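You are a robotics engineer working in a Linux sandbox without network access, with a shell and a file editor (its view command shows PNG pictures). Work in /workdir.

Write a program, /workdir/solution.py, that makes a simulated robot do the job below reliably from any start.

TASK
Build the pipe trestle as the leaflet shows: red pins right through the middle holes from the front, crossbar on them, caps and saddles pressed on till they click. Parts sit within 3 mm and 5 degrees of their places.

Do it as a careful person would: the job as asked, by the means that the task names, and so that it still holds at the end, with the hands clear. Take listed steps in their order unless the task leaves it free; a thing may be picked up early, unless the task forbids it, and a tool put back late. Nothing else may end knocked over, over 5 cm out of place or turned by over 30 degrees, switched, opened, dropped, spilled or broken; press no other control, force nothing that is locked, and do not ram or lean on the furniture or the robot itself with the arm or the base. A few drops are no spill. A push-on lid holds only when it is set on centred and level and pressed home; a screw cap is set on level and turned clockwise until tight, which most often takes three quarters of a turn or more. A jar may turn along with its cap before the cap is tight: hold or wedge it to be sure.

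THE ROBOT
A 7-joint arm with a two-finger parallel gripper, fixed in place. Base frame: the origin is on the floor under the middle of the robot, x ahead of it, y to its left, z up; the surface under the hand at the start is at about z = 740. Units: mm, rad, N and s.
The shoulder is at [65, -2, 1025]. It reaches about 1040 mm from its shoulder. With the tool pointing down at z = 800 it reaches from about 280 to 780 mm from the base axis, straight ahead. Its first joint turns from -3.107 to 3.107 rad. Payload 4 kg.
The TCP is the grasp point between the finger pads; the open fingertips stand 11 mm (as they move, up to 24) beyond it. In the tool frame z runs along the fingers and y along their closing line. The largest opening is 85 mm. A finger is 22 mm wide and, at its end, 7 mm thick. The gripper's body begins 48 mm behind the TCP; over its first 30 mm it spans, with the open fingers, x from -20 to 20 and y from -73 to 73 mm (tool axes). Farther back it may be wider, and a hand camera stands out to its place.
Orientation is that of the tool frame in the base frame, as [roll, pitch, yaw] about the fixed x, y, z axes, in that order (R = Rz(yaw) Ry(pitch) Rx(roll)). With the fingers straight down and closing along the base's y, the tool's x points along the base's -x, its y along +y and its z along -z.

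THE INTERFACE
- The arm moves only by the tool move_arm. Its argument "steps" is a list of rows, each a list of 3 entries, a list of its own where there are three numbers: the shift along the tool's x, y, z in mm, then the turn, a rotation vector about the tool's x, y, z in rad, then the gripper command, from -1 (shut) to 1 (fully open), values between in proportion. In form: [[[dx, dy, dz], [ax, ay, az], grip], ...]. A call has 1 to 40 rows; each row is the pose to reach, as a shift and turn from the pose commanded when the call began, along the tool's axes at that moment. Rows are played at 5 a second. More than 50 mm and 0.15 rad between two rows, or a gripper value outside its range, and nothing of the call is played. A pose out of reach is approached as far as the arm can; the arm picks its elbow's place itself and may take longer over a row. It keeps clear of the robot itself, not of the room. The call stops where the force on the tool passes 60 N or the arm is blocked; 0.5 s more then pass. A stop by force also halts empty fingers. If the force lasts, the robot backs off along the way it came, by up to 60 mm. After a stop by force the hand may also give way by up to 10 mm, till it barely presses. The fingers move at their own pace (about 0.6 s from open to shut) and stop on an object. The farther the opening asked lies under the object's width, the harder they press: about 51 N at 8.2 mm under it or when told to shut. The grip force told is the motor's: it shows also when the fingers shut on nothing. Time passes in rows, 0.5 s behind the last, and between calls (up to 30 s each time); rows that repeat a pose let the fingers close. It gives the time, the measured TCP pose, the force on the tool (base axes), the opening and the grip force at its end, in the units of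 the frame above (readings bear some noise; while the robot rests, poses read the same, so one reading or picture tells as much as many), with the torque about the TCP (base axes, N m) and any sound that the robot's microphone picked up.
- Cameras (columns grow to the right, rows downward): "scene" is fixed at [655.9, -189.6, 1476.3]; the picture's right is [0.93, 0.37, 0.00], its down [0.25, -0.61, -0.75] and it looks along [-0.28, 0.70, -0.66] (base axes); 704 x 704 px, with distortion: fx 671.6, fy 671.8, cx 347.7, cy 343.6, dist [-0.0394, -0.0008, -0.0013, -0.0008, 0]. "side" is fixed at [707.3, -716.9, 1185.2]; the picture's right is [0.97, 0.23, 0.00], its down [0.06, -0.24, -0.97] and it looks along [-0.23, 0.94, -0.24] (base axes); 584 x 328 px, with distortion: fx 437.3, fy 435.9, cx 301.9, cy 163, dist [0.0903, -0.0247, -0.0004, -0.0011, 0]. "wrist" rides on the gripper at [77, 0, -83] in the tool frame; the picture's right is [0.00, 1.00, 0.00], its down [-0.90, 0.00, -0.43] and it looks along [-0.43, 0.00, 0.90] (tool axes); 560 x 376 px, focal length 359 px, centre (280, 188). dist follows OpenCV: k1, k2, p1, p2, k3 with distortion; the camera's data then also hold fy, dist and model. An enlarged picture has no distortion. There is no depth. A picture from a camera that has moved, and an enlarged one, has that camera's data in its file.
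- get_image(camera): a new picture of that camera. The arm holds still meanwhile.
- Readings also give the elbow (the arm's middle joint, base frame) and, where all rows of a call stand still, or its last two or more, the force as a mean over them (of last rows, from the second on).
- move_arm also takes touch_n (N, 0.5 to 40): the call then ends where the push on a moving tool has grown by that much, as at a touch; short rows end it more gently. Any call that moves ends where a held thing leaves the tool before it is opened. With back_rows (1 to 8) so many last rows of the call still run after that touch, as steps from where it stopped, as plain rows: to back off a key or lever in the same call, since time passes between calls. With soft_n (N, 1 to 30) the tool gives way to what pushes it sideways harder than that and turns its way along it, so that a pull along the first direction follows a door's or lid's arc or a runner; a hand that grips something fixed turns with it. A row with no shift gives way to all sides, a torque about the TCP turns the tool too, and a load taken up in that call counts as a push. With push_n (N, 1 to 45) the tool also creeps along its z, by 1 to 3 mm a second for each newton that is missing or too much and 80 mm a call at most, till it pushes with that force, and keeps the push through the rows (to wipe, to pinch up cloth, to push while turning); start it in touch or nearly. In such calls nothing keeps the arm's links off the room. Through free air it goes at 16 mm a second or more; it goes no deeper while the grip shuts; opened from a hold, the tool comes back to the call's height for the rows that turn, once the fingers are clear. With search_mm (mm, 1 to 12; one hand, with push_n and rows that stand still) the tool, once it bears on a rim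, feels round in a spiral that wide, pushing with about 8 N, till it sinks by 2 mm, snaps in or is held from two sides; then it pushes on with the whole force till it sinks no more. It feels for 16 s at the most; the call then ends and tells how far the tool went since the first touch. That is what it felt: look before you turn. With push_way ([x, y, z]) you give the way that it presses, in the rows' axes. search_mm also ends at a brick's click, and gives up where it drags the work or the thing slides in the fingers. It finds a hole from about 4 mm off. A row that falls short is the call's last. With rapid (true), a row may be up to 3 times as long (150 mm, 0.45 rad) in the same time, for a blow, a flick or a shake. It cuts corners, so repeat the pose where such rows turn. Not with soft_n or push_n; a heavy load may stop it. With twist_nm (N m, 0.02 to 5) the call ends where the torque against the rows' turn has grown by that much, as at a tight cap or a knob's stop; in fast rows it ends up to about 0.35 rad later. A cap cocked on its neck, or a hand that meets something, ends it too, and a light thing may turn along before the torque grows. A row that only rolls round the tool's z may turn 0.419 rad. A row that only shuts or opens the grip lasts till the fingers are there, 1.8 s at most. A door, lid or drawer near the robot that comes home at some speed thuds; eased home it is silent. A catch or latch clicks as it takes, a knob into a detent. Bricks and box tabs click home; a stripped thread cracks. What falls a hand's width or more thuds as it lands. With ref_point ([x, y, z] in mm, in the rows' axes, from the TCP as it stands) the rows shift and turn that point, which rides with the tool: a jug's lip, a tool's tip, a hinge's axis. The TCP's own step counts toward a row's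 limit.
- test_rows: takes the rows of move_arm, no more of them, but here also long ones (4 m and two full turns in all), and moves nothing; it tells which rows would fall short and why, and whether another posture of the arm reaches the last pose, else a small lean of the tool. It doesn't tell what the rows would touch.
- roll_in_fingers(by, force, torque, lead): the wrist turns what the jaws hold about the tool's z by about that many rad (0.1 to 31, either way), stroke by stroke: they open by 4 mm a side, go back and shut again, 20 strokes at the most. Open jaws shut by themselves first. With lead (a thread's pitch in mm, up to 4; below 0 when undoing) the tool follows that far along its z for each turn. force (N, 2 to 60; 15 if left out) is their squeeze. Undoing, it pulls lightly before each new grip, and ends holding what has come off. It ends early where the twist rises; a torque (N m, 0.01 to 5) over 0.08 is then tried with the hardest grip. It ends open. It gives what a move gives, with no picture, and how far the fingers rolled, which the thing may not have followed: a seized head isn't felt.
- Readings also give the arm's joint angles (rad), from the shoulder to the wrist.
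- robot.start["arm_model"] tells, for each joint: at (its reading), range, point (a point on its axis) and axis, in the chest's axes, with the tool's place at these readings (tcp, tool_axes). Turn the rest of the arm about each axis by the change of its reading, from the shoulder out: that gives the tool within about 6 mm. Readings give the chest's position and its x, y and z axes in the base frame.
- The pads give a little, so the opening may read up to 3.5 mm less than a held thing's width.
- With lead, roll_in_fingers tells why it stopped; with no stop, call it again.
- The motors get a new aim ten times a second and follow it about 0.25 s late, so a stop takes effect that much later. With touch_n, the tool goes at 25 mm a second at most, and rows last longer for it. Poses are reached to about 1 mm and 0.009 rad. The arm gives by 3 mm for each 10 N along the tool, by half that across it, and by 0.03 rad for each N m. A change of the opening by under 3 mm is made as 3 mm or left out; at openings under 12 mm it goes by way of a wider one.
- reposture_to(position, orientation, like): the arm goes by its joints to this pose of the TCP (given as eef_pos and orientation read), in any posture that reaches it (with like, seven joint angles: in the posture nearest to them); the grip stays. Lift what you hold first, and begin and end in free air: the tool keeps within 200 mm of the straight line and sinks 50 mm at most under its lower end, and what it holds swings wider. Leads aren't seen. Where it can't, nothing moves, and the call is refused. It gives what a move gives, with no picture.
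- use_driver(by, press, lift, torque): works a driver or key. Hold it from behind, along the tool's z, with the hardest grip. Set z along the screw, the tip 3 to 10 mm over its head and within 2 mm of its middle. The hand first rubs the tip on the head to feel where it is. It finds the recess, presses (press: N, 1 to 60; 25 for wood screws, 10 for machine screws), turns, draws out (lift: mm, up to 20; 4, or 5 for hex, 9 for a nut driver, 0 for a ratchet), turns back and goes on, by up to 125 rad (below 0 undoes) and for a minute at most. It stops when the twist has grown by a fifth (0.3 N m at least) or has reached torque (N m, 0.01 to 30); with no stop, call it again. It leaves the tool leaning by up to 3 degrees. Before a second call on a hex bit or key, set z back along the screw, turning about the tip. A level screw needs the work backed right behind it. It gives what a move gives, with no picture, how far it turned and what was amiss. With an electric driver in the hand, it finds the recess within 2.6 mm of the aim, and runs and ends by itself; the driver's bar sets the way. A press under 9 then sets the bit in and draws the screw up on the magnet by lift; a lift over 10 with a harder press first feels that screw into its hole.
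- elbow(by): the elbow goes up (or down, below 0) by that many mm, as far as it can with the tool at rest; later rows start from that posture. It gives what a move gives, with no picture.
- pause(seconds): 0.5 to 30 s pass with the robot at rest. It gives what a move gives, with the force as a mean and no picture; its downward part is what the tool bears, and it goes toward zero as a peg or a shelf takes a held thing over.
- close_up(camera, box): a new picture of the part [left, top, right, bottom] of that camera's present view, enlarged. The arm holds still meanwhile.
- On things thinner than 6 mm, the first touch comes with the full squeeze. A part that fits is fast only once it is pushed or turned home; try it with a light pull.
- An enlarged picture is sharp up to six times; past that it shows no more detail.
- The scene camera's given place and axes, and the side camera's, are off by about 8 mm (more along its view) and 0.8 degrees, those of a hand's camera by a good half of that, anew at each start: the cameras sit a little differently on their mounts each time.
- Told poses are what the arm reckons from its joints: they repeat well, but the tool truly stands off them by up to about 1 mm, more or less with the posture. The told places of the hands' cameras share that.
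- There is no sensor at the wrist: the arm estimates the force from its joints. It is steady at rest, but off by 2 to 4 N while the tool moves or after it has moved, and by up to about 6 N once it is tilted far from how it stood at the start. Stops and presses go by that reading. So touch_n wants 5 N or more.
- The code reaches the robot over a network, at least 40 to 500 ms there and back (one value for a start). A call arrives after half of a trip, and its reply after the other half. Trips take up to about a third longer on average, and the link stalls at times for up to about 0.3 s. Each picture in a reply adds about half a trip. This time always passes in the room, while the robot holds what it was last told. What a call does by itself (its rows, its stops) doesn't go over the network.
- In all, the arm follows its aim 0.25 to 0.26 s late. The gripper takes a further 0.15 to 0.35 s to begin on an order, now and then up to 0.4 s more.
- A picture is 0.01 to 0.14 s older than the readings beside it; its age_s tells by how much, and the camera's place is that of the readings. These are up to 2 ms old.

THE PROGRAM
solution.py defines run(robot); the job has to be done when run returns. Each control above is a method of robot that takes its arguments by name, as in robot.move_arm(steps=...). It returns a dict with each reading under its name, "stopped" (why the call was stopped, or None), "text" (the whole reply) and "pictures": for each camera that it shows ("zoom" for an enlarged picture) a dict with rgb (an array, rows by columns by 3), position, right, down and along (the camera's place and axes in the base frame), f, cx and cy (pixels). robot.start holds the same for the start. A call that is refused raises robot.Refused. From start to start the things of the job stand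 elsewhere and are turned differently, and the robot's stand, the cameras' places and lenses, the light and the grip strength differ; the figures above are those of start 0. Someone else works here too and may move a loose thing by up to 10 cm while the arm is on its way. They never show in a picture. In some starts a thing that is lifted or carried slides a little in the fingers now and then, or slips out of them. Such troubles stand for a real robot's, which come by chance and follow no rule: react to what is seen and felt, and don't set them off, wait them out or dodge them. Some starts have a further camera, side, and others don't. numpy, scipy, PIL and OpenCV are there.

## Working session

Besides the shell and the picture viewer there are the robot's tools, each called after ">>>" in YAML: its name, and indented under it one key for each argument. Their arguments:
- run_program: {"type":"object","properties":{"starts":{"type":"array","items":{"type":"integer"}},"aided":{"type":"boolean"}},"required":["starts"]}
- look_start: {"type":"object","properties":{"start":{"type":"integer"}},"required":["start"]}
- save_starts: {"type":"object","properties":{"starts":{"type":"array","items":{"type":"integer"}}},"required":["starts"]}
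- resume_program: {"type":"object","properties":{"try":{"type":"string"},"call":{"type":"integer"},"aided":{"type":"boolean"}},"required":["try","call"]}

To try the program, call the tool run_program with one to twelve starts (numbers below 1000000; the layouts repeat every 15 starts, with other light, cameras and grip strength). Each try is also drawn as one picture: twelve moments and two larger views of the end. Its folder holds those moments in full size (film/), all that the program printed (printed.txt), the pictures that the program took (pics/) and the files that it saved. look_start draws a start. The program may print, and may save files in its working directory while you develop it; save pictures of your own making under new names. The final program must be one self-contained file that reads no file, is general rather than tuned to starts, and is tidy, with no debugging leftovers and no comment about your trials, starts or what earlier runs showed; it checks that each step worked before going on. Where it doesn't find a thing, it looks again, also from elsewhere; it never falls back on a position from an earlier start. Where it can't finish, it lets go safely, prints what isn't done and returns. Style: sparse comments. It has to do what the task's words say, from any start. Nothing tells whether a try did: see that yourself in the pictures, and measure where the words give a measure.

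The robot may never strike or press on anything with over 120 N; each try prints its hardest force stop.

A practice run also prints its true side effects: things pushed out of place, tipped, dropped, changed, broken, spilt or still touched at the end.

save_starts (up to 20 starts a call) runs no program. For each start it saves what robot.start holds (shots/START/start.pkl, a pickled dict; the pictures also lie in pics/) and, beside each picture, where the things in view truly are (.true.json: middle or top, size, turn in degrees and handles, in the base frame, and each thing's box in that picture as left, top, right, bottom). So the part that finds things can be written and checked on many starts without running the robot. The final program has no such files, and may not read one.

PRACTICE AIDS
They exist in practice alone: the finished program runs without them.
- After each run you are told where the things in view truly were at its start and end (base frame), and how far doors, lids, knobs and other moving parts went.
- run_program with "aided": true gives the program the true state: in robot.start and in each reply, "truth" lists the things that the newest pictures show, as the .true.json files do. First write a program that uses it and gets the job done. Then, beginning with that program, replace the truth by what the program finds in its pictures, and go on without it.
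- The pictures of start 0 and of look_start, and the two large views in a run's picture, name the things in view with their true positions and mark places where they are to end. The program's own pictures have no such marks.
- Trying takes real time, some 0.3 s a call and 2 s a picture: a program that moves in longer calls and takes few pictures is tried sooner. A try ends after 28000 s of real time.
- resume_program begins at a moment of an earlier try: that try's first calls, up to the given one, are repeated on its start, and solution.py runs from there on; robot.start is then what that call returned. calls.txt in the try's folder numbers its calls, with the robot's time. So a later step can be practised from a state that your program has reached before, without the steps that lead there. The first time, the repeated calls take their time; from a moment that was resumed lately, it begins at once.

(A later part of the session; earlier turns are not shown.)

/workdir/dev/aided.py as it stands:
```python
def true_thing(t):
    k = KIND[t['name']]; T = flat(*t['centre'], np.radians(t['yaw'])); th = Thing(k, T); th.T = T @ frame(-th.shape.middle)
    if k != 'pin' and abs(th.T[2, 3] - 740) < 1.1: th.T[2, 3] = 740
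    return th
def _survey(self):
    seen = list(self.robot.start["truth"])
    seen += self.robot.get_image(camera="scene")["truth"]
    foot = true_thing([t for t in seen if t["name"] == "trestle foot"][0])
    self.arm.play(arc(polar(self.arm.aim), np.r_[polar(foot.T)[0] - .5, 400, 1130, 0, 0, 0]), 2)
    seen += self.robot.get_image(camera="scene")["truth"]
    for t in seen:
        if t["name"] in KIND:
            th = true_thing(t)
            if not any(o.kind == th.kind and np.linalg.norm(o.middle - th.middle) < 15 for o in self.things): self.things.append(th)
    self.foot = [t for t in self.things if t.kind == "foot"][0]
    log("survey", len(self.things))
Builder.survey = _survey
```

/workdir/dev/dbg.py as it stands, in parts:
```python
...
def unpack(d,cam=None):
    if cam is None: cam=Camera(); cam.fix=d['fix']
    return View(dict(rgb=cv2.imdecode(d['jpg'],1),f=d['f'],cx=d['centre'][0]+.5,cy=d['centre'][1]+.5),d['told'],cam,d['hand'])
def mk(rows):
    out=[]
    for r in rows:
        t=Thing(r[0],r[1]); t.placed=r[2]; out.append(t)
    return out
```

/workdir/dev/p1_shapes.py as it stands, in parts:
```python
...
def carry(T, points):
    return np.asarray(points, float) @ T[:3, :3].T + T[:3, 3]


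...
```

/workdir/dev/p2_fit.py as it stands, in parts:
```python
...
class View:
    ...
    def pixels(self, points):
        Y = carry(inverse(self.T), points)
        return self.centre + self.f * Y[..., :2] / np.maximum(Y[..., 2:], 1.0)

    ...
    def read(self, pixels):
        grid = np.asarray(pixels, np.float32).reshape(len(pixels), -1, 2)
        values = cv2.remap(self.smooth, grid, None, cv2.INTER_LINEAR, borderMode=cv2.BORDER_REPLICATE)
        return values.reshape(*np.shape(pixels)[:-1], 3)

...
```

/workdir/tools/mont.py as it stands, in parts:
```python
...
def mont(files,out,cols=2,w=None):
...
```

```bash
cd /workdir && cat dev/p7_build.py; cat dev/log.py; cat tools/sum.sh; cat tools/build.py
```

```text
# ---------------------------------------------------------------- building

class Builder(Scout):
    as_gripped = None

    # Planning

    def effort(self, part, poses, width, shifts=(), most_lean=1.08):
        """The cost of having the hand at each pose; infinite where it cannot be, also when shifted or drawn back."""
        lean = np.arccos(np.clip(-poses[:, 2, 2], -1, 1))
        stops = [poses @ frame((0, 0, -back)) for back in (0, HOVER / 2, HOVER)]
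        stops = np.stack(stops + [frame(shift) @ poses for shift in shifts], 1)
        fine = np.flatnonzero(lean < most_lean)
        fine = fine[reachable(stops[fine]).all(1)]
        fine = fine[clearance(poses[fine], hand(width)[:2] + hand(width + PLAY), self.floor, 3) > 2]
        gap = clearance(stops[fine].reshape(-1, 4, 4), hand(width + PLAY), self.obstacles(part), 20)
        gap = gap.reshape(-1, stops.shape[1]).min(1)
        _, twist, _, roll = posture(poses[fine])
        cost = np.full(len(poses), np.inf)
        cost[fine] = np.where(gap > 1.5, 50 * lean[fine] * (1 + lean[fine]) + 8 * twist + roll ** 2 + 60 / np.maximum(gap, 1), np.inf)
        return cost

    def efforts(self, part, T, **options):
        """The cost of each of the kind's grips on the part standing at T."""
        costs = []
        for grip in KIT[part.kind].grips:
            lever = np.hypot(*(T[:2, :3] @ (grip.point - part.shape.middle)))
            costs.append(self.effort(part, T @ grip.poses, grip.width, **options) + grip.cost + (lever / 8) ** 2)
        return np.concatenate(costs)

    def free_spots(self, part):
        """Up to three bare spots of the table, well apart, with room for the part and the hand."""
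        reach = part.shape.radius + 15
        radius = np.hypot(*(GRID - SHOULDER)[:, :2].T)
        spots = [p for p in GRID[self.bare & (radius > 380) & (radius < 680) & ~(GRID[:, :2] % 30).any(1)]
                 if self.bare[np.linalg.norm(GRID - p, axis=1) < reach].mean() > .98]
        room = clearance([frame(p) for p in spots], [(frame(), span(1, 1, (0, 200)))], self.obstacles(part), reach + 50)
        ranked = sorted((np.linalg.norm(p - part.middle) / 6 + abs(np.hypot(*(p - SHOULDER)[:2]) - 540) / 4 - r, i)
                        for i, (p, r) in enumerate(zip(spots, room)) if r > reach)
        chosen = []
        for _, i in ranked:
            if len(chosen) < 3 and all(np.linalg.norm(spots[i] - p) > 100 for p in chosen):
                chosen.append(spots[i])
        return chosen

    def resting_places(self, part):
        """Ways to set the part down, as the pose when let go and the pose once it lies. The crossbar may tip over."""
        shape, tips = part.shape, (0, .6, -.6) if part.kind == "crossbar" else (0,)
        square = [R for R in shape.rests if np.abs(R).max(1).min() > .999]
        for spot, R, S, quarter, tip in itertools.product(self.free_spots(part), square, shape.turns, range(4), tips):
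            R = rot(EZ * (polar(frame(spot))[0] + quarter * np.pi / 2)) @ R @ S[:3, :3]
            yield shape.resting(R @ rot(EX * tip), spot[:2]), shape.resting(R, spot[:2])

    def plan(self, part, place):
        """A grip for the part, with either its pose at the seat or a resting place that gets it nearer to one."""
        kind = KIT[part.kind]
        grips = [(grip, G) for grip in kind.grips for G in grip.poses]
        shifts = [-place.way * kind.depth / 2, -place.way * (kind.depth + kind.standoff)]
        seats = np.array([self.efforts(part, place.goal @ S, shifts=shifts, most_lean=.6) + cost for S, cost in kind.variants])
        take, onward = self.efforts(part, part.T), seats.min(0)
        rests = list(self.resting_places(part)) if (take + onward).min() > 150 else []
        if rests:
            put = np.array([self.efforts(part, T) + 70 + 30 * apart(T, lying)[1] for T, lying in rests])
            retake = np.array([self.efforts(part, lying) for _, lying in rests])
            for _ in range(3):
                detours = put + (retake + onward).min(1)[:, None]
                onward = np.minimum(onward, detours.min(0))
        k = (take + onward).argmin()
        log("plan", place, "cost", (take + onward)[k], "rests", len(rests), "direct", onward[k] == seats[:, k].min(), "w", grips[k][0].width, grips[k][0].point, "lean", np.degrees(np.arccos(-(part.T @ grips[k][1])[2, 2])), np.degrees(np.arccos(-grips[k][1][2, 2])))  #dbg
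        if np.isinf((take + onward)[k]):
            raise Trouble(f"no grip suits the {part.kind}")
        if onward[k] < seats[:, k].min():
            return *grips[k], None, rests[detours[:, k].argmin()]
        return *grips[k], kind.variants[seats[:, k].argmin()][0], None

    # Handling

    def confirm(self, part, shifts):
        """Measures a loose part from where the hand is and tells how far off it was."""
        view, before = self.snap(top_spots(part), 15), part.T
        part.T = shifted(before, align([part], view, self.things, shifts))
        return apart(before, part.T)[0] if self.refit(part, [view]) > LIKELY else np.inf

    def take(self, part, grip, G):
        arm = self.arm
        arm.opening = grip.width + PLAY
        self.go(backed(part.T @ G, HOVER))
        if self.confirm(part, level_shifts(6)) > 9:
            raise Lost(part, "is not where it was")
        T = part.T @ G
        arm.slide(backed(T, HOVER - 20), rest=0)
        if arm.slide(T, rest=0, touch_n=10):
            arm.trim(T)
            if self.confirm(part, np.outer(np.arange(-110, 110), unit(np.cross(T[:3, 1], EZ)))) < 3:
                arm.set_opening(0)
        if arm.opening or abs(arm.width - grip.width) > 4:
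            self.let_go(grip.width + PLAY)
            raise Lost(part, "could not be gripped")
        slack = inverse(arm.T) @ T
        arm.held, arm.held_width = part, arm.width
        arm.in_hand = self.as_gripped = frame(slack[:3, 3] * (1, 0, 1), rot(rotvec(slack[:3, :3]) * EY)) @ inverse(G)
        lifted = shifted(T, 30 * EZ)
        arm.slide(lifted if reachable(lifted) and self.gap(lifted) >= self.gap(backed(T, 30)) else backed(T, 30))

    def let_go(self, opening):
        self.arm.held = None
        self.arm.set_opening(opening)
        self.arm.slide(leaned(backed(self.arm.T, 45)), rest=2)

    def check_hold(self):
        """Sees how the part sits in the fingers: it may have sunk, and a post may have swung."""
        arm, part = self.arm, self.arm.held
        part.T = before = arm.T @ self.as_gripped
        across = arm.T[:3, 1]
        level = unit(np.cross(across, EZ))
        axes = np.c_[level, across, np.cross(level, across)]
        view = self.snap(carry(part.T, part.shape.corners), 10)
        part.T = shifted(before, align([part], view, self.things, np.outer(np.arange(0, 28), -axes[:, 2])))
        score, T = self.refit(part, [view], np.array([0, 1, 5, 0, 0, 0]), axes=axes), part.T
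        log_hold(self, before, "sunk")  #dbg
        if part.kind == "post":
            if self.refit(part, [view], np.array([3, 1, 5, 0, .1, 0]), axes=axes, radii=(6, 4, 2, 1, .7, .5)) > score + .1:
                score, T = part.score, part.T
            log_hold(self, before, "free")  #dbg
        part.T = T if score > .3 else before
        arm.in_hand = inverse(arm.T) @ part.T

    def set_down(self, T, lying):
        arm, part = self.arm, self.arm.held
        self.go(shifted(T @ inverse(arm.in_hand), 45 * EZ))
        self.check_hold()
        arm.trim(shifted(T @ inverse(arm.in_hand), 20 * EZ))
        arm.slide(shifted(T @ inverse(arm.in_hand), -15 * EZ), 3, touch_n=6)
        self.let_go(arm.width + PLAY)
        part.T = lying

    def put_away(self):
        """Sets the held part down on a free spot."""
        part, G = self.arm.held, inverse(self.arm.in_hand)
        rests = [rest for rest in self.resting_places(part) if np.allclose(*rest)]
        costs = self.effort(part, np.array([shifted(T @ G, 3 * EZ) for T, _ in rests]).reshape(-1, 4, 4), self.arm.width)
        if not np.isfinite(costs).any():
            raise Trouble(f"there is no room to set the {part.kind} down")
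        self.set_down(*rests[costs.argmin()])

    def sight(self, place, host, R):
        """Measures the thing that takes the part, with the hand turned as it will be there."""
        for again in (False, True):
            view, before = self.look(host, place.mouth(host), R, 10 if host.kind == "post" else 25), host.T
            built = [self.foot] + [t for t in self.things if t.placed]
            host.T = shifted(before, align(built, view, self.things, level_shifts(6)))
            score = self.refit(host, [view], np.array([3, 3, 0, 0, 0, .02 if host.kind == "post" else .002]))
            if score > LIKELY and (again or apart(before, host.T)[0] < 3.5):
                return
            host.T = before
            if not again:
                self.find_again(self.foot)
        raise Trouble(f"the {host.kind} is not where it was")

    def insert(self, place, S):
        arm, part, kind = self.arm, self.arm.held, KIT[place.kind]
        for nudge in kind.nudges:
            for host in place.hosts:
                self.sight(place, host, (place.goal @ S @ inverse(arm.in_hand))[:3, :3])
            goal, way = place.goal @ nudge @ S, place.way
            self.go(shifted(goal @ inverse(arm.in_hand), -way * (kind.depth + kind.standoff)))
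            self.check_hold()
            T, clicks = goal @ inverse(arm.in_hand), arm.clicks
            arm.trim(shifted(T, -way * (kind.depth + 5)), carry(arm.in_hand, kind.lead))
            for force in (8, 12):
                arm.slide(shifted(T, way * 4), 3, touch_n=force)
                left = (goal - part.T)[:3, 3] @ way
                log("left", place, left, (goal - part.T)[:3, 3], "F", arm.force)  #dbg
                if not 6 < left < kind.depth - 8:
                    break
            if left < 6:
                if kind.clicks and arm.clicks == clicks:
                    arm.press(way, 28)
                place.part, place.clicked, part.placed = part, arm.clicks > clicks, True
                self.let_go(arm.width + 12)
                part.T = shifted(place.goal, -way * max(0, place.misfit(part)[0]))
                return
            arm.slide(shifted(T, -way * (kind.depth + kind.standoff)), 6)
        raise Trouble(f"the {part.kind} does not go in")

    def push_home(self, place):
        """Pushes the part on with the fingertips."""
        arm, part, kind, way = self.arm, place.part, KIT[place.kind], place.way
        travel = max(0, place.misfit(part)[0])
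        options = [(cost, push.width, T) for push in kind.pushes for T, cost in
                   zip(part.T @ push.poses, self.effort(part, part.T @ push.poses, push.width, [way * (travel + 3)], .5))]
        cost, width, T = min(options, key=lambda option: option[0])
        if np.isinf(cost):
            raise Trouble(f"the fingertips cannot get at the {part.kind}")
        arm.opening, clicks = width, arm.clicks
        self.go(backed(T, 35))
        arm.trim(T)
        arm.slide(shifted(T, way * (travel + 18 if kind.clicks else travel + 9)), 3, touch_n=8 if place.kind == "pin" else 12)
        if kind.clicks and arm.clicks == clicks:
            arm.press(way, 45)
        if kind.clicks and arm.clicks == clicks:
            arm.slide(shifted(arm.aim, way * 5), 1.5, rest=0)
        log("pushed", place, "clicks", arm.clicks - clicks, "F", arm.force)  #dbg
        place.clicked |= arm.clicks > clicks
        arm.slide(T, rest=2)
        arm.slide(backed(T, 35))
        part.T = place.goal

    def secure(self, place):
        """Checks that the part sits in its place, and pushes it home where it does not."""
        part, kind = place.part, KIT[place.kind]
        for pushes in range(4):
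            view = self.look(part, top_spots(part), self.arm.aim[:3, :3])
            part.T = shifted(part.T, align([part], view, self.things, np.outer(np.arange(-6, 12), -place.way)))
            self.refit(part, [view], np.array([2, 2, 2, .01, .01, .03]))
            short, aside, askew = place.misfit(part)
            log("!! misfit", place, "short", short, "aside", aside, "askew", np.degrees(askew), "score", float(part.score), "clicked", place.clicked)  #dbg
            if part.score < .35 or aside > 4 or askew > .15:
                break
            if short < (3.5 if place.clicked else 2) and (place.clicked or not kind.clicks or pushes > 1):
                part.T = place.goal
                return
            if pushes < 3:
                self.push_home(place)
        place.part, part.placed = None, False
        raise Lost(part, "does not sit right")

    def bring(self, place):
        """Takes a part to its place, or one step nearer to a grip that suits the place."""
        if not self.loose(place.kind):
            self.scan(self.sweep((.9, .45, 0, -.45, -.9), -.6), TABLE_AREA)
        if not self.loose(place.kind):
            raise Trouble(f"no {place.kind} is to be seen")
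        part = min(self.loose(place.kind), key=lambda t: (t.T[2, 2] > .999, np.linalg.norm(t.middle - place.goal[:3, 3])))
        grip, G, S, rest = self.plan(part, place)
        self.take(part, grip, G)
        if rest:
            self.set_down(*rest)
        else:
            self.insert(place, S)

    def fill(self, place):
        trouble = None
        for _ in range(12):
            try:
                if isinstance(trouble, Lost):
                    self.find_again(trouble.thing)
                trouble = None
                if self.arm.held:
                    self.put_away()
                if not place.part:
                    self.bring(place)
                if place.part:
                    return self.secure(place)
            except Trouble as new:
                print(f"{place}: {new}")
                log("!! trouble", place, new)  #dbg
                trouble = new
        raise Trouble(f"the {place} could not be fitted")

    def withdraw(self):
        """Lets go of anything held and lifts the hand clear."""
        arm = self.arm
        with contextlib.suppress(Trouble):
            if arm.held:
                self.put_away()
        with contextlib.suppress(Trouble):
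            if arm.held:
                arm.slide(shifted(arm.aim, EZ * (TABLE_Z - arm.aim[2, 3])), 5, touch_n=8)
                self.let_go(arm.width + PLAY)
        with contextlib.suppress(Trouble):
            pose = polar(arm.aim)
            self.go(from_polar((pose[0], 420, TABLE_Z + 340, 0, 0, np.clip(pose[5], -2.5, 2.5))))


def run(robot):
    builder, left = Builder(robot), ["the whole trestle"]
    try:
        builder.survey()
        left = places_on(builder.foot)
        while left:
            builder.fill(left[0])
            left.pop(0)
    except Trouble as trouble:
        print(f"Stopped: {trouble}. Not done:", ", ".join(map(str, left)))
    else:
        print("The trestle is built.")
    builder.withdraw()
import pickle, time, re
np.set_printoptions(precision=2, suppress=True, linewidth=200)
_LOG = open("log.txt", "w")
_STATE = dict(truth=None, n=0, calls=0)
KIND = {'trestle foot': 'foot', 'sleeved crossbar': 'crossbar', 'trestle post': 'post', 'locking pin': 'pin', 'post cap': 'cap', 'pipe saddle': 'saddle'}
def log(*a):
    print("[%d]" % _STATE["calls"], *["%.2f" % v if isinstance(v, float) else v for v in a], file=_LOG, flush=True)
def log_move(arm, batch, options, reply):
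    lines = [l for l in reply["text"].splitlines() if not re.match(r"(time_s|eef_pos|orientation|contact_force|moment|gripper_width|finger_force|joint angles|elbow|chest|mean force|truth|joints allow)", l)]
    err = arm.T[:3, 3] - batch[-1][:3, 3]
    log("  mv t=%.0f" % reply["time_s"], len(batch), arm.T[:3, 3].round(1), "err", err.round(1), (rotvec(arm.T[:3, :3] @ batch[-1][:3, :3].T) * 1000).round(0), "F", arm.force.round(0), "w", arm.width, "j3,7", round(arm.joints[2], 2), round(arm.joints[6], 2),
        {k: v for k, v in options.items() if k != "push_way"} or "", reply["stopped"] or "", " | ".join(lines)[:260])
def overlay(view, things, others, scale=1.0):
    im = np.clip(view.rgb[:, :, ::-1], 0, 255).astype(np.uint8).copy()
    for t in things:
        X, n, c = edge_samples(t, view, [s for o in others if o is not t for s in o.solids()])
        if len(X) < 1: continue
        off, st = find_edges(view, view.pixels(X), n, c, max(1.6, view.scale(t.middle) * .8))
        for u, o, s in zip(view.pixels(X), off, st):
            good = s > 5 and abs(o) < max(.9, .45 * view.scale(t.middle))
            cv2.circle(im, (int(round(u[0] * 4)), int(round(u[1] * 4))), 4, (0, 255, 255) if good else (255, 0, 255), -1, cv2.LINE_AA, 2)
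    return im
def show(t):
    return '%s (%.1f %.1f %.1f) yaw %.1f tilt %.1f sc %.2f ev %.0f' % (t.kind, *t.middle, np.degrees(yaw_of(t.T)), np.degrees(np.arccos(np.clip(t.T[2, 2], -1, 1))), t.score, t.evidence)
def log_fit(b, thing, views):
    _STATE["n"] += 1
    truth = [t for t in _STATE["truth"] or [] if KIND.get(t["name"]) == thing.kind]
    near = min(truth, key=lambda t: np.linalg.norm(thing.middle - t["centre"])) if truth else None
    log("fit#%d" % _STATE["n"], show(thing), ("true %s %s" % (near["centre"], near["yaw"])) if near else "")
    if views:
        im = overlay(views[-1], [thing], b.things)
        cv2.putText(im, "%d %s %.2f" % (_STATE["n"], thing.kind, thing.score), (4, 18), 0, .6, (255, 255, 255), 2, cv2.LINE_AA)
        cv2.imwrite("fit%03d.jpg" % _STATE["n"], im, [cv2.IMWRITE_JPEG_QUALITY, 88])
def log_hold(b, before, tag):
    R = b.arm.T[:3, :3]; part = b.arm.held
    log("hold", tag, part.kind, "shift", R.T @ (part.middle - carry(before, part.shape.middle)), "turn", np.degrees(R.T @ rotvec(part.T[:3, :3] @ before[:3, :3].T)), "sc", float(part.score))
class _Spy:
    def __init__(self, robot):
        self._robot = robot; self.start = robot.start; self.Refused = robot.Refused
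        _STATE["truth"] = robot.start.get("truth")
    def __getattr__(self, name):
        f = getattr(self._robot, name)
        def call(**kw):
            r = f(**kw); _STATE["calls"] += 1
            if r.get("truth") and r.get("pictures"): _STATE["truth"] = r["truth"]
            return r
        return call
_run = run
def run(robot):
    t = time.process_time()
    try:
        _run(_Spy(robot))
    finally:
        log("cpu", time.process_time() - t)
def log_search(kind, peaks, things):
    log("search", kind, " ".join("%.2f/%.2f/%d" % (m, t.score, t.evidence) for (m, _), t in zip(peaks, things)), "best", show(max(things, key=lambda t: t.evidence)))
def log_views(views):
    log("views", len(views))
def log_things(b, views):
    for t in b.things: log("thing", show(t))
    _STATE["m"] = _STATE.get("m", 0) + 1
    ims = [cv2.resize(overlay(v, b.things, b.things), (560, 376)) for v in views][-18:]
    ims += [ims[0] * 0] * (-len(ims) % 3)
    cv2.imwrite("views%d.jpg" % _STATE["m"], np.vstack([np.hstack(ims[k:k + 3]) for k in range(0, len(ims), 3)]), [cv2.IMWRITE_JPEG_QUALITY, 85])
    pickle.dump(dict(views=[dict(jpg=cv2.imencode(".png", np.uint8(np.clip(v.rgb, 0, 255)))[1], f=v.f, centre=v.centre, told=v.told, hand=v.hand) for v in views], fix=b.camera.fix,
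                     things=[(t.kind, t.T, t.placed) for t in b.things], walls=b.walls, floor=b.floor, bare=b.bare), open("scan%d.pkl" % _STATE["m"], "wb"))
def _pack(v):
    return dict(jpg=cv2.imencode(".png", np.uint8(np.clip(v.rgb, 0, 255)))[1], f=v.f, centre=v.centre, told=v.told, hand=v.hand, fix=v.camera.fix)
def log_align(group, view, everything, shifts):
    pickle.dump(dict(view=_pack(view), things=[(t.kind, t.T, t.placed, t in group) for t in everything], shifts=shifts, truth=_STATE["truth"]), open("al%03d.pkl" % (_STATE["n"] + 1), "wb"))
#!/bin/bash
# sum.sh RUN : one line per event of note
for d in /workdir/runs/$1_start*; do echo "== $(basename $d) $(tail -n 1 $d/log.txt)"; python3 - $d/log.txt <<'P'
import re,sys
out=[]
for l in open(sys.argv[1]):
    m=re.search(r'misfit (.*) short (\S+) aside (\S+) askew (\S+) score (\S+) clicked (\w)',l)
    if m: out.append('%s(%.1f %.1f %.1fd %s%s)'%(m[1].replace('left ','L').replace('right ','R'),float(m[2]),float(m[3]),float(m[4]),m[5],' c' if m[6]=='T' else '')); continue
    m=re.search(r'^(\[\d+\]) !! trouble (.*)',l)
    if m: out.append('\n  !!%s %s\n '%(m[1],m[2])); continue
    m=re.search(r'^(\[\d+\]) left (\D*) (\S+) ',l)
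    if m and float(m[3])>6: out.append('STOP%s%s'%(m[1],m[3])); continue
    m=re.search(r'hold sunk (\w+) shift \[(.*?)\].* sc (\S+)',l)
    if m and (abs(float(m[2].split()[2]))>1.5 or float(m[3])<.5): out.append('sunk%s/%s'%(m[2].split()[2],m[3])); continue
    m=re.search(r'pushed .* clicks (\d)',l)
    if m: out.append('push'+m[1]); continue
    m=re.search(r'plan .* cost (\S+) rests (\d+) direct False',l)
    if m: out.append('REGRASP'+m[1])
print('  '+' '.join(out))
P
done
#!/usr/bin/env python3
"""build.py [final|dev|aided]"""
import sys,glob,re
mode=sys.argv[1] if len(sys.argv)>1 else 'dev'
src=''.join(open(f).read() for f in sorted(glob.glob('/workdir/dev/p[0-9]_*.py')))
if mode=='final':
    src=''.join(l for l in src.splitlines(True) if '#dbg' not in l)
else:
    src+='\n\n'+open('/workdir/dev/log.py').read()
    for extra in sys.argv[2:]: src+='\n\n'+open('/workdir/dev/'+extra+'.py').read()
compile(src,'solution.py','exec')
open('/workdir/solution.py','w').write(src); print(mode,len(src.splitlines()),'lines')
```

View /workdir/start0/pics/000_scene.png

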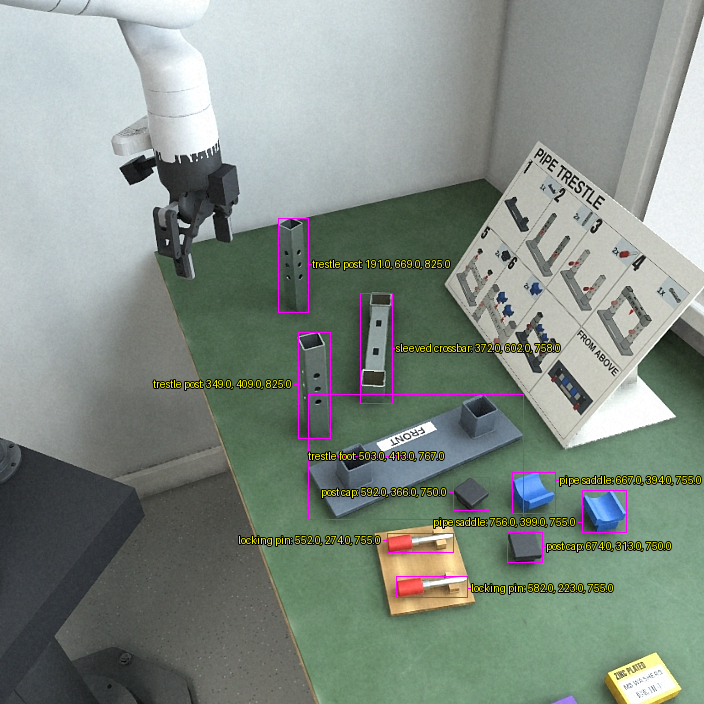

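```bash
cd /workdir && ls runs | tail -20; ls runs/012_start14 | head -80; cat dev/dbg.py; grep -n "pin" runs/012_start14/log.txt | head -80
```

```text
008_start3
009_start0
009_start1
009_start4
009_start7
009_start8
009_start9
010_start0
010_start18
010_start22
010_start25
010_start33
010_start37
010_start40
010_start44
011_start14
011_start4
012_start14
012_start2
012_start4
al002.pkl
al003.pkl
al004.pkl
al005.pkl
al007.pkl
al008.pkl
al009.pkl
al010.pkl
al011.pkl
al013.pkl
al014.pkl
al015.pkl
al016.pkl
al017.pkl
al018.pkl
al023.pkl
al024.pkl
al025.pkl
al027.pkl
al028.pkl
al029.pkl
al030.pkl
al031.pkl
al032.pkl
al033.pkl
al034.pkl
al035.pkl
al036.pkl
al037.pkl
al038.pkl
al039.pkl
al040.pkl
al041.pkl
al042.pkl
al043.pkl
al044.pkl
al045.pkl
al046.pkl
al047.pkl
al048.pkl
al049.pkl
al050.pkl
al051.pkl
al052.pkl
al053.pkl
al054.pkl
al055.pkl
al056.pkl
al057.pkl
al058.pkl
al059.pkl
al060.pkl
al061.pkl
al062.pkl
calls.txt
film
film.png
fit001.jpg
fit002.jpg
fit003.jpg
fit004.jpg
fit005.jpg
fit006.jpg
fit007.jpg
fit008.jpg
fit009.jpg
fit010.jpg
fit011.jpg
fit012.jpg
fit013.jpg
fit014.jpg
fit015.jpg
fit016.jpg
fit017.jpg
fit018.jpg
fit019.jpg
fit020.jpg
fit021.jpg
fit022.jpg
fit023.jpg
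import sys,pickle,glob,time,os
sys.path.insert(0,'/workdir/tools'); from mont import mont
for f in sorted(glob.glob('/workdir/dev/p[0-9]_*.py')): exec(compile(''.join(l if '#dbg' not in l else '\n' for l in open(f)),f,'exec'))
np.set_printoptions(precision=2,suppress=True,linewidth=170)
_s=open('/workdir/dev/log.py').read()
exec(_s[_s.index('KIND ='):_s.index('def log(')]); exec(_s[_s.index('def overlay'):_s.index('def log_fit')])
_s=open('/workdir/dev/aided.py').read(); exec(_s[:_s.index('def _survey')])
def scene_view(pic,cam=None):
    return View(pic,frame(pic['position'],np.c_[pic['right'],pic['down'],pic['along']]),cam or Camera(),[])
def unpack(d,cam=None):
    if cam is None: cam=Camera(); cam.fix=d['fix']
    return View(dict(rgb=cv2.imdecode(d['jpg'],1),f=d['f'],cx=d['centre'][0]+.5,cy=d['centre'][1]+.5),d['told'],cam,d['hand'])
def mk(rows):
    out=[]
    for r in rows:
        t=Thing(r[0],r[1]); t.placed=r[2]; out.append(t)
    return out
30:[41] search pin 0.70/0.83/79 0.65/0.83/66 0.56/0.72/42 0.55/0.75/35 0.52/0.36/-15 0.50/0.43/-5 best pin (368.7 -341.8 755.0) yaw -83.8 tilt 0.0 sc 0.83 ev 80
39:[41] thing pin (368.7 -341.8 755.0) yaw -83.8 tilt 0.0 sc 0.83 ev 80
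40:[41] thing pin (362.7 -282.1 755.0) yaw -83.9 tilt 0.0 sc 0.83 ev 67
98:[82] plan left pin cost 45.62 rests 0 direct True w 18 [ 0. -4.  0.] lean nan 0.00
101:[85] fit#14 pin (362.8 -282.2 755.0) yaw -84.6 tilt 0.0 sc 0.96 ev 30 
105:[89] fit#15 pin (362.8 -281.8 755.0) yaw -83.9 tilt 0.0 sc 0.96 ev 24 
112:[97] fit#17 pin (540.9 -110.5 846.3) yaw 84.0 tilt 0.3 sc 0.50 ev 1 
113:[97] hold sunk pin shift [ 0.   -0.05  0.13] turn [0. 0. 0.] sc 0.50
119:[102] left left pin -2.13 [ 2.19  0.49 -0.22] F [ 5.7 -0.9 -1.1]
123:[106] fit#18 pin (482.7 -104.7 847.0) yaw 84.1 tilt 0.0 sc 0.05 ev -19 
124:[106] !! misfit left pin short 0.00 aside 0.00 askew 0.00 score 0.05 clicked False
125:[106] !! trouble left pin the pin does not sit right
132:[116] fit#19 pin (368.5 -341.0 755.0) yaw -81.2 tilt 0.0 sc 0.75 ev 19 
136:[116] search pin 0.74/0.48/4 0.59/0.45/0 0.50/0.29/-28 0.46/0.22/-40 0.43/0.32/-13 0.43/0.25/-23 best pin (521.9 -209.1 755.0) yaw 111.3 tilt 0.0 sc 0.48 ev 5
137:[116] search pin 0.78/0.82/62 0.75/0.84/67 0.70/0.85/67 0.69/0.77/55 0.60/0.65/30 0.60/0.71/39 0.54/0.73/41 0.54/0.73/42 0.49/0.29/-26 0.48/0.26/-32 0.47/0.29/-27 0.46/0.24/-35 best pin (521.5 -209.8 749.6) yaw 112.0 tilt 5.3 sc 0.85 ev 67
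143:[116] thing pin (368.5 -341.0 755.0) yaw -81.2 tilt 0.0 sc 0.75 ev 19
148:[116] thing pin (521.5 -209.8 749.6) yaw 112.0 tilt 5.3 sc 0.85 ev 67
149:[116] plan left pin cost 89.42 rests 0 direct True w 18 [ 0. -4.  0.] lean 8.71 7.50
152:[120] fit#23 pin (521.7 -209.7 749.6) yaw 111.8 tilt 5.3 sc 0.93 ev 30 
158:[126] fit#24 pin (521.7 -209.2 749.6) yaw 111.5 tilt 5.3 sc 0.96 ev 24 
175:[145] fit#28 pin (502.0 -122.9 847.2) yaw 73.4 tilt 0.1 sc 1.00 ev 10 
176:[145] hold sunk pin shift [-0.07 -0.2   0.57] turn [0. 0. 0.] sc 1.00
179:[147] left left pin -4.19 [ 3.87 -1.7  -0.06] F [ 2.4  0.8 -1.7]
183:[151] fit#29 pin (440.8 -105.1 845.0) yaw 73.4 tilt 0.1 sc 1.00 ev 26 
184:[151] !! misfit left pin short 5.85 aside 2.03 askew 0.14 score 1.00 clicked False
188:[154] pushed left pin clicks 0 F [ 7.2 -1.2  0.6]
192:[158] fit#30 pin (435.2 -104.2 845.2) yaw 74.3 tilt 0.1 sc 1.00 ev 27 
193:[158] !! misfit left pin short 0.22 aside 1.90 askew 0.90 score 1.00 clicked False
194:[158] plan right pin cost 45.24 rests 0 direct True w 18 [ 0. -4.  0.] lean 0.00 0.00
197:[161] fit#31 pin (368.5 -341.2 755.0) yaw -84.1 tilt 0.0 sc 0.84 ev 23 
202:[166] fit#32 pin (368.4 -341.5 755.0) yaw -83.9 tilt 0.0 sc 0.96 ev 24 
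209:[173] fit#34 pin (549.4 71.1 845.3) yaw 73.4 tilt 0.3 sc 1.00 ev 9 
210:[173] hold sunk pin shift [ 0.   -0.09  0.43] turn [0. 0. 0.] sc 1.00
214:[176] left right pin -1.43 [ 1.45 -0.15 -0.25] F [ 5.7 -0.9 -2.6]
218:[180] fit#35 pin (492.4 87.7 845.3) yaw 73.5 tilt 0.1 sc 1.00 ev 26 
219:[180] !! misfit right pin short 0.18 aside 1.78 askew 0.08 score 1.00 clicked False
```

```bash
cd /workdir && sed -n 98,126p runs/012_start14/log.txt | cut -c1-260; ls runs/012_start14/pics | head -50; python3 - <<'P'
exec(open('/workdir/dev/dbg.py').read())
mont([cv2.imread('/workdir/runs/012_start14/fit%03d.jpg'%k) for k in (16,17,28,34)],'/tmp/m.png',2,640)
P
```

```text
[82] plan left pin cost 45.62 rests 0 direct True w 18 [ 0. -4.  0.] lean nan 0.00
[83]   mv t=170 22 [ 399.  -222.4  977.8] err [ 0.4 -0.2  0.7] [ 2.  3. -1.] F [ 1.  2. -0.] w 33.60 j3,7 0.79 -1.51   
[84]   mv t=173 14 [ 331.7 -285.3  842.9] err [-0.7  0.   0.1] [ 1.  3. -4.] F [2. 1. 0.] w 33.60 j3,7 0.83 -1.63   
[85] fit#14 pin (362.8 -282.2 755.0) yaw -84.6 tilt 0.0 sc 0.96 ev 30 
[86]   mv t=175 2 [ 331.8 -284.6  823.1] err [-0.6  0.4  0.3] [1. 3. 2.] F [1. 1. 1.] w 33.60 j3,7 0.79 -1.60   
[87]   mv t=178 4 [ 332.  -284.9  772.7] err [-0.4  0.1 -0.1] [1. 3. 1.] F [ 1. -0.  1.] w 33.60 j3,7 0.69 -1.50 {'touch_n': 10}  
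[88]   mv t=179 4 [ 332.2 -284.9  773. ] err [-0.2  0.1  0.2] [1. 3. 1.] F [ 0. -0.  1.] w 33.60 j3,7 0.69 -1.50   
[89] fit#15 pin (362.8 -281.8 755.0) yaw -83.9 tilt 0.0 sc 0.96 ev 24 
[90]   mv t=182 3 [ 332.2 -284.9  773. ] err [-0.2  0.1  0.2] [1. 3. 1.] F [0. 0. 1.] w 17.60 j3,7 0.69 -1.50   
[91]   mv t=183 4 [ 331.6 -284.7  803.5] err [-0.8  0.3  0.7] [1. 3. 1.] F [ 2.  1. -2.] w 17.60 j3,7 0.75 -1.56   
[93]   mv t=191 22 [ 412.1 -183.   976.9] err [-0.1  0.5 -0. ] [-3.  2.  1.] F [ 1. -1.  0.] w 17.60 j3,7 -0.12 -0.86   
[94]   mv t=194 15 [ 446.3 -100.6  977. ] err [0.1 0.1 0.1] [-1.  5. -0.] F [ 1. -1. -2.] w 17.60 j3,7 -0.37 0.02   
[95] fit#16 post (471.2 -103.5 837.0) yaw 83.9 tilt 0.0 sc 0.95 ev 77 
[96]   mv t=198 13 [ 571.5 -113.7  864.3] err [-0.4  0.2 -0.7] [-1.  5. -2.] F [2. 2. 0.] w 17.60 j3,7 -0.32 -0.08   
[97] fit#17 pin (540.9 -110.5 846.3) yaw 84.0 tilt 0.3 sc 0.50 ev 1 
[97] hold sunk pin shift [ 0.   -0.05  0.13] turn [0. 0. 0.] sc 0.50
[98]   mv t=200 4 [ 562.8 -113.3  865.2] err [-0.1 -0.3  0.1] [-1.  5. -2.] F [ 3.  1. -0.] w 17.60 j3,7 -0.32 -0.08   
[99]   mv t=202 4 [ 562.8 -113.3  865.2] err [-0.2 -0.5  0.1] [-1. 10. -2.] F [ 3.  1. -0.] w 17.60 j3,7 -0.32 -0.08   
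[100]   mv t=204 4 [ 562.6 -112.3  864.5] err [-0.4  0.5 -0.6] [ 3.  3. -1.] F [ 2.  1. -1.] w 17.60 j3,7 -0.33 -0.08   
[101]   mv t=205 4 [ 563.1 -113.3  865.3] err [-0.1  0.5 -0.6] [ 3. -2. -1.] F [ 2.  2. -1.] w 17.60 j3,7 -0.33 -0.08   
[102]   mv t=210 20 [ 510.8 -108.3  865.4] err [ 1.6 -0.8  0.3] [ -3. -11.   2.] F [ 6. -1. -1.] w 17.60 j3,7 -0.36 -0.10 {'touch_n': 8}  
[102] left left pin -2.13 [ 2.19  0.49 -0.22] F [ 5.7 -0.9 -1.1]
[103]   mv t=212 3 [ 510.8 -108.3  865.4] err [ 1.6 -0.8  0.3] [ -3. -13.   2.] F [ 2.  0. -1.] w 30.00 j3,7 -0.36 -0.10   
[104]   mv t=214 6 [ 510.  -108.2  910.5] err [-0.1 -0.   0.1] [-2. -5. -0.] F [ 2.  0. -1.] w 30.00 j3,7 -0.37 -0.07   
[105]   mv t=216 6 [ 506.4 -106.8  977. ] err [-0.6  0.2  0. ] [-2. -5. -0.] F [ 1.  1. -2.] w 30.00 j3,7 -0.39 -0.03   
[106] fit#18 pin (482.7 -104.7 847.0) yaw 84.1 tilt 0.0 sc 0.05 ev -19 
[106] !! misfit left pin short 0.00 aside 0.00 askew 0.00 score 0.05 clicked False
[106] !! trouble left pin the pin does not sit right
[107]   mv t=222 22 [ 447.1 -129.9 1025.1] err [-0.9 -0.5 -0.1] [-2. -7. -3.] F [ 3.  1. -0.] w 30.00 j3,7 0.08 -2.09   
000_scene.json
000_scene.png
000_side.json
000_side.png
000_wrist.json
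000_wrist.png
003_scene.json
003_scene.png
008_wrist.json
008_wrist.png
011_wrist.json
011_wrist.png
013_wrist.json
013_wrist.png
016_wrist.json
016_wrist.png
018_wrist.json
018_wrist.png
021_wrist.json
021_wrist.png
023_wrist.json
023_wrist.png
026_wrist.json
026_wrist.png
028_wrist.json
028_wrist.png
031_wrist.json
031_wrist.png
035_wrist.json
035_wrist.png
039_wrist.json
039_wrist.png
042_wrist.json
042_wrist.png
044_wrist.json
044_wrist.png
047_wrist.json
047_wrist.png
049_wrist.json
049_wrist.png
052_wrist.json
052_wrist.png
056_zoom.json
056_zoom.png
061_zoom.json
061_zoom.png
066_zoom.json
066_zoom.png
069_wrist.json
069_wrist.png
```

```bash
cd /workdir && cat tools/mont.py; grep -h "hold sunk pin" runs/01*/log.txt
```

```text
import sys, cv2, numpy as np
def mont(files,out,cols=2,w=None):
    ims=[cv2.imread(f) if isinstance(f,str) else f for f in files]
    if w: ims=[cv2.resize(i,(w,int(i.shape[0]*w/i.shape[1])),interpolation=cv2.INTER_AREA if w<i.shape[1] else cv2.INTER_CUBIC) for i in ims]
    H=max(i.shape[0] for i in ims); W=max(i.shape[1] for i in ims)
    rows=(len(ims)+cols-1)//cols
    M=np.zeros((rows*H,cols*W,3),np.uint8)
    for k,i in enumerate(ims):
        r,c=divmod(k,cols); M[r*H:r*H+i.shape[0],c*W:c*W+i.shape[1]]=i
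    cv2.imwrite(out,M)
if __name__=='__main__':
    mont(sys.argv[4:],sys.argv[1],int(sys.argv[2]),int(sys.argv[3]) or None)
[95] hold sunk pin shift [-0.    0.04 -0.38] turn [0. 0. 0.] sc 0.82
[115] hold sunk pin shift [-0.   -0.08  0.53] turn [0. 0. 0.] sc 0.82
[97] hold sunk pin shift [ 0.   -0.05  0.13] turn [0. 0. 0.] sc 0.50
[145] hold sunk pin shift [-0.07 -0.2   0.57] turn [0. 0. 0.] sc 1.00
[173] hold sunk pin shift [ 0.   -0.09  0.43] turn [0. 0. 0.] sc 1.00
[96] hold sunk pin shift [ 0.2  -0.18 -0.75] turn [0. 0. 0.] sc 0.89
[146] hold sunk pin shift [-0.25 -0.03  0.92] turn [0. 0. 0.] sc 1.00
[102] hold sunk pin shift [-0.    0.12  0.17] turn [0. 0. 0.] sc 0.88
[123] hold sunk pin shift [0.   0.12 0.24] turn [0. 0. 0.] sc 1.00
```

View /tmp/m.png

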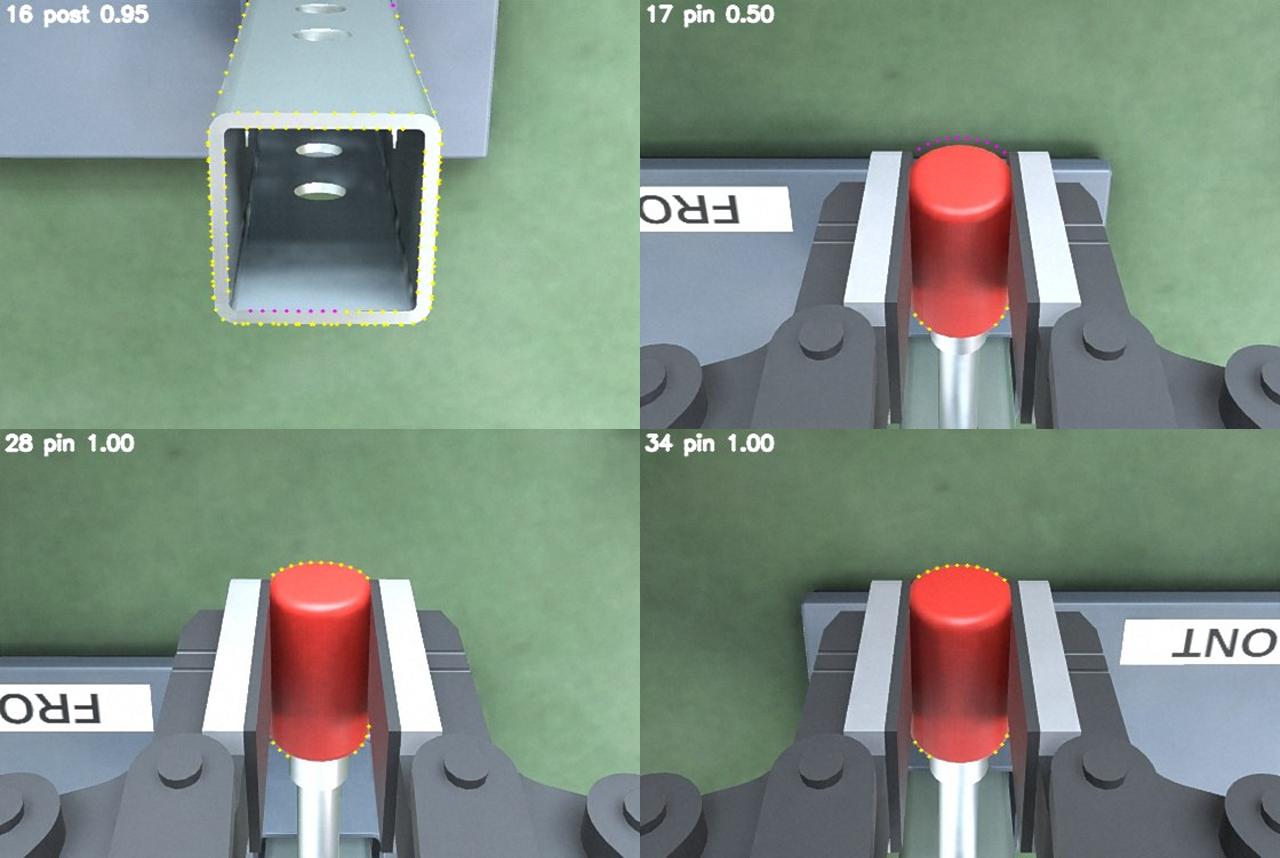

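```bash
cd /workdir && cat > /tmp/t1.py <<'P'
exec(open('/workdir/dev/dbg.py').read())
ims=[]
for f in ['012_start14/al017','012_start14/al028','012_start4/al017']:
    try: d=pickle.load(open('/workdir/runs/%s.pkl'%f,'rb'))
    except Exception as e: print(e); continue
    v=unpack(d['view']); th=mk(d['things']); p=[t for t,r in zip(th,d['things']) if r[3]][0]
    print(f,p.kind,v.f,v.centre,v.size, v.pixels(carry(p.T,[(0,68,0),(0,23,5.5),(0,15,9),(0,-15,9),(0,-15,-9)])))
    ims.append(cv2.resize(np.uint8(v.rgb[:,:,::-1]),None,fx=2,fy=2,interpolation=cv2.INTER_CUBIC)[150:,350:780])
mont(ims,'/tmp/m.png',3)
P
python3 /tmp/t1.py
```

```text
012_start14/al017 pin 628.6 [274.3  46.7] [560 376] [[277.68 431.43]
 [278.96 314.97]
 [279.33 299.64]
 [280.43 171.96]
 [279.61 117.14]]
012_start14/al028 pin 631.5 [274.2  45.2] [560 376] [[277.78 463.34]
 [278.99 319.83]
 [279.35 298.61]
 [280.26 156.55]
 [279.4  114.23]]
012_start4/al017 pin 359.4 [279.5 187.5] [560 376] [[297.61  24.35]
 [294.89 200.03]
 [294.75 230.9 ]
 [293.02 311.35]
 [291.73 274.78]]
```

View /tmp/m.png

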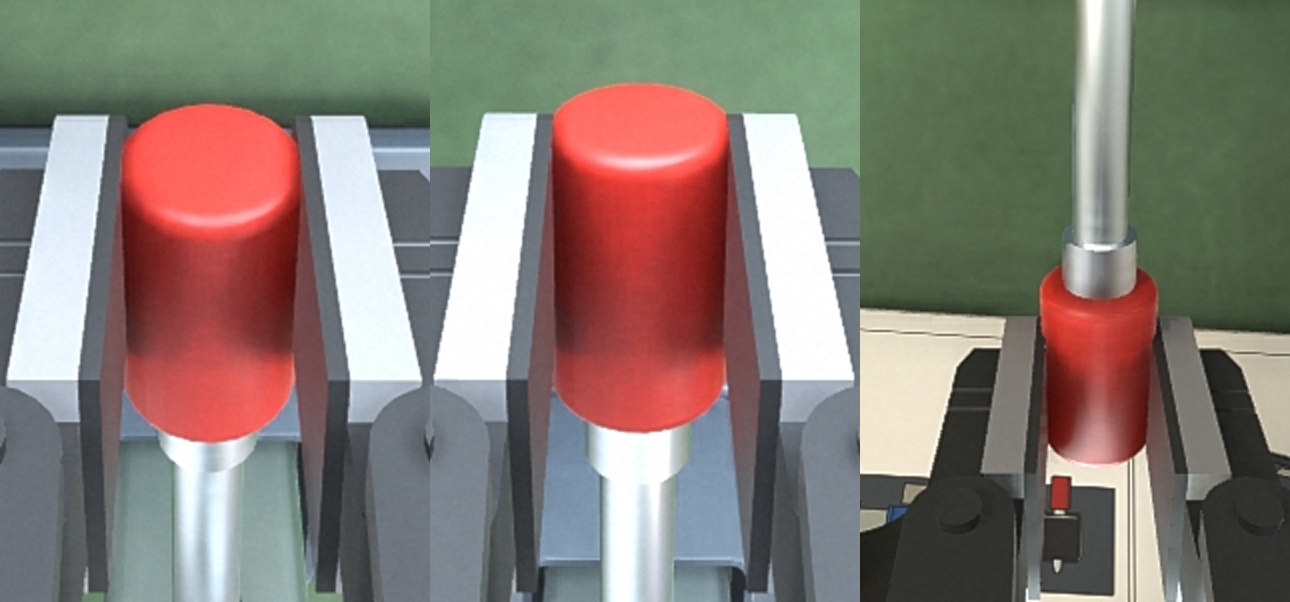

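```bash
cd /workdir && cat dev/aided.py; ls shots shots/0 shots/0/pics; python3 -c "
import json;d=json.load(open('/workdir/shots/0/pics/000_scene.true.json'));print(d if not isinstance(d,list) else d[:3]); print(len(d))"; ls runs
```

```text
def true_thing(t):
    k = KIND[t['name']]; T = flat(*t['centre'], np.radians(t['yaw'])); th = Thing(k, T); th.T = T @ frame(-th.shape.middle)
    if k != 'pin' and abs(th.T[2, 3] - 740) < 1.1: th.T[2, 3] = 740
    return th
def _survey(self):
    seen = list(self.robot.start["truth"])
    seen += self.robot.get_image(camera="scene")["truth"]
    foot = true_thing([t for t in seen if t["name"] == "trestle foot"][0])
    self.arm.play(arc(polar(self.arm.aim), np.r_[polar(foot.T)[0] - .5, 400, 1130, 0, 0, 0]), 2)
    seen += self.robot.get_image(camera="scene")["truth"]
    for t in seen:
        if t["name"] in KIND:
            th = true_thing(t)
            if not any(o.kind == th.kind and np.linalg.norm(o.middle - th.middle) < 15 for o in self.things): self.things.append(th)
    self.foot = [t for t in self.things if t.kind == "foot"][0]
    log("survey", len(self.things))
Builder.survey = _survey
shots:
0
1
10
11
12
13
14
2
3
4
5
6
7
8
9

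shots/0:
pics
start.pkl

shots/0/pics:
000_scene.json
000_scene.png
000_scene.true.json
000_side.json
000_side.png
000_side.true.json
000_wrist.json
000_wrist.png
000_wrist.true.json
{'time_s': 0.0, 'things': [{'name': 'trestle foot', 'centre': [503.0, 413.0, 767.0], 'size': [300.0, 90.0, 54.0], 'yaw': -131.0, 'tilt': 0, 'foot_top_z': [740.0, 794.0], 'box': [308, 394, 523, 519]}, {'name': 'sleeved crossbar', 'centre': [372.0, 602.0, 758.0], 'size': [237.0, 37.0, 36.0], 'yaw': -73.0, 'tilt': 0, 'foot_top_z': [740.0, 776.0], 'box': [360, 293, 392, 403]}, {'name': 'trestle post', 'centre': [349.0, 409.0, 825.0], 'size': [30.0, 30.0, 170.0], 'yaw': -137.0, 'tilt': 0, 'foot_top_z': [740.0, 910.0], 'box': [298, 332, 330, 438]}, {'name': 'locking pin', 'centre': [552.0, 274.0, 755.0], 'size': [18.0, 83.0, 18.0], 'yaw': -59.0, 'tilt': 0, 'foot_top_z': [746.0, 764.0], 'box': [387, 533, 453, 552]}, {'name': 'trestle post', 'centre': [191.0, 669.0, 825.0], 'size': [30.0, 30.0, 170.0], 'yaw': -108.0, 'tilt': 0, 'foot_top_z': [740.0, 910.0], 'box': [278, 218, 308, 312]}, {'name': 'locking pin', 'centre': [582.0, 223.0, 755.0], 'size': [18.0, 83.0, 18.0], 'yaw': -59.0, 'tilt': 0, 'foot_top_z': [746.0, 764.0], 'box': [396, 576, 467, 597]}, {'name': 'post cap', 'centre': [592.0, 366.0, 750.0], 'size': [34.0, 34.0, 21.0], 'yaw': -29.0, 'tilt': 0, 'foot_top_z': [740.0, 761.0], 'box': [453, 477, 489, 510]}, {'name': 'pipe saddle', 'centre': [667.0, 394.0, 755.0], 'size': [40.0, 37.0, 31.0], 'yaw': -46.0, 'tilt': 0, 'foot_top_z': [740.0, 771.0], 'box': [512, 472, 555, 513]}, {'name': 'post cap', 'centre': [674.0, 313.0, 750.0], 'size': [34.0, 34.0, 21.0], 'yaw': 116.0, 'tilt': 0, 'foot_top_z': [740.0, 761.0], 'box': [507, 532, 542, 562]}, {'name': 'pipe saddle', 'centre': [756.0, 399.0, 755.0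], 'size': [40.0, 37.0, 31.0], 'yaw': -146.0, 'tilt': 0, 'foot_top_z': [740.0, 771.0], 'box': [582, 490, 626, 532]}]}
2
002_start0
003_start4
004_start4
005_start10
005_start13
005_start4
006_start4
007_start4
008_start3
009_start0
009_start1
009_start4
009_start7
009_start8
009_start9
010_start0
010_start18
010_start22
010_start25
010_start33
010_start37
010_start40
010_start44
011_start14
011_start4
012_start14
012_start2
012_start4
```

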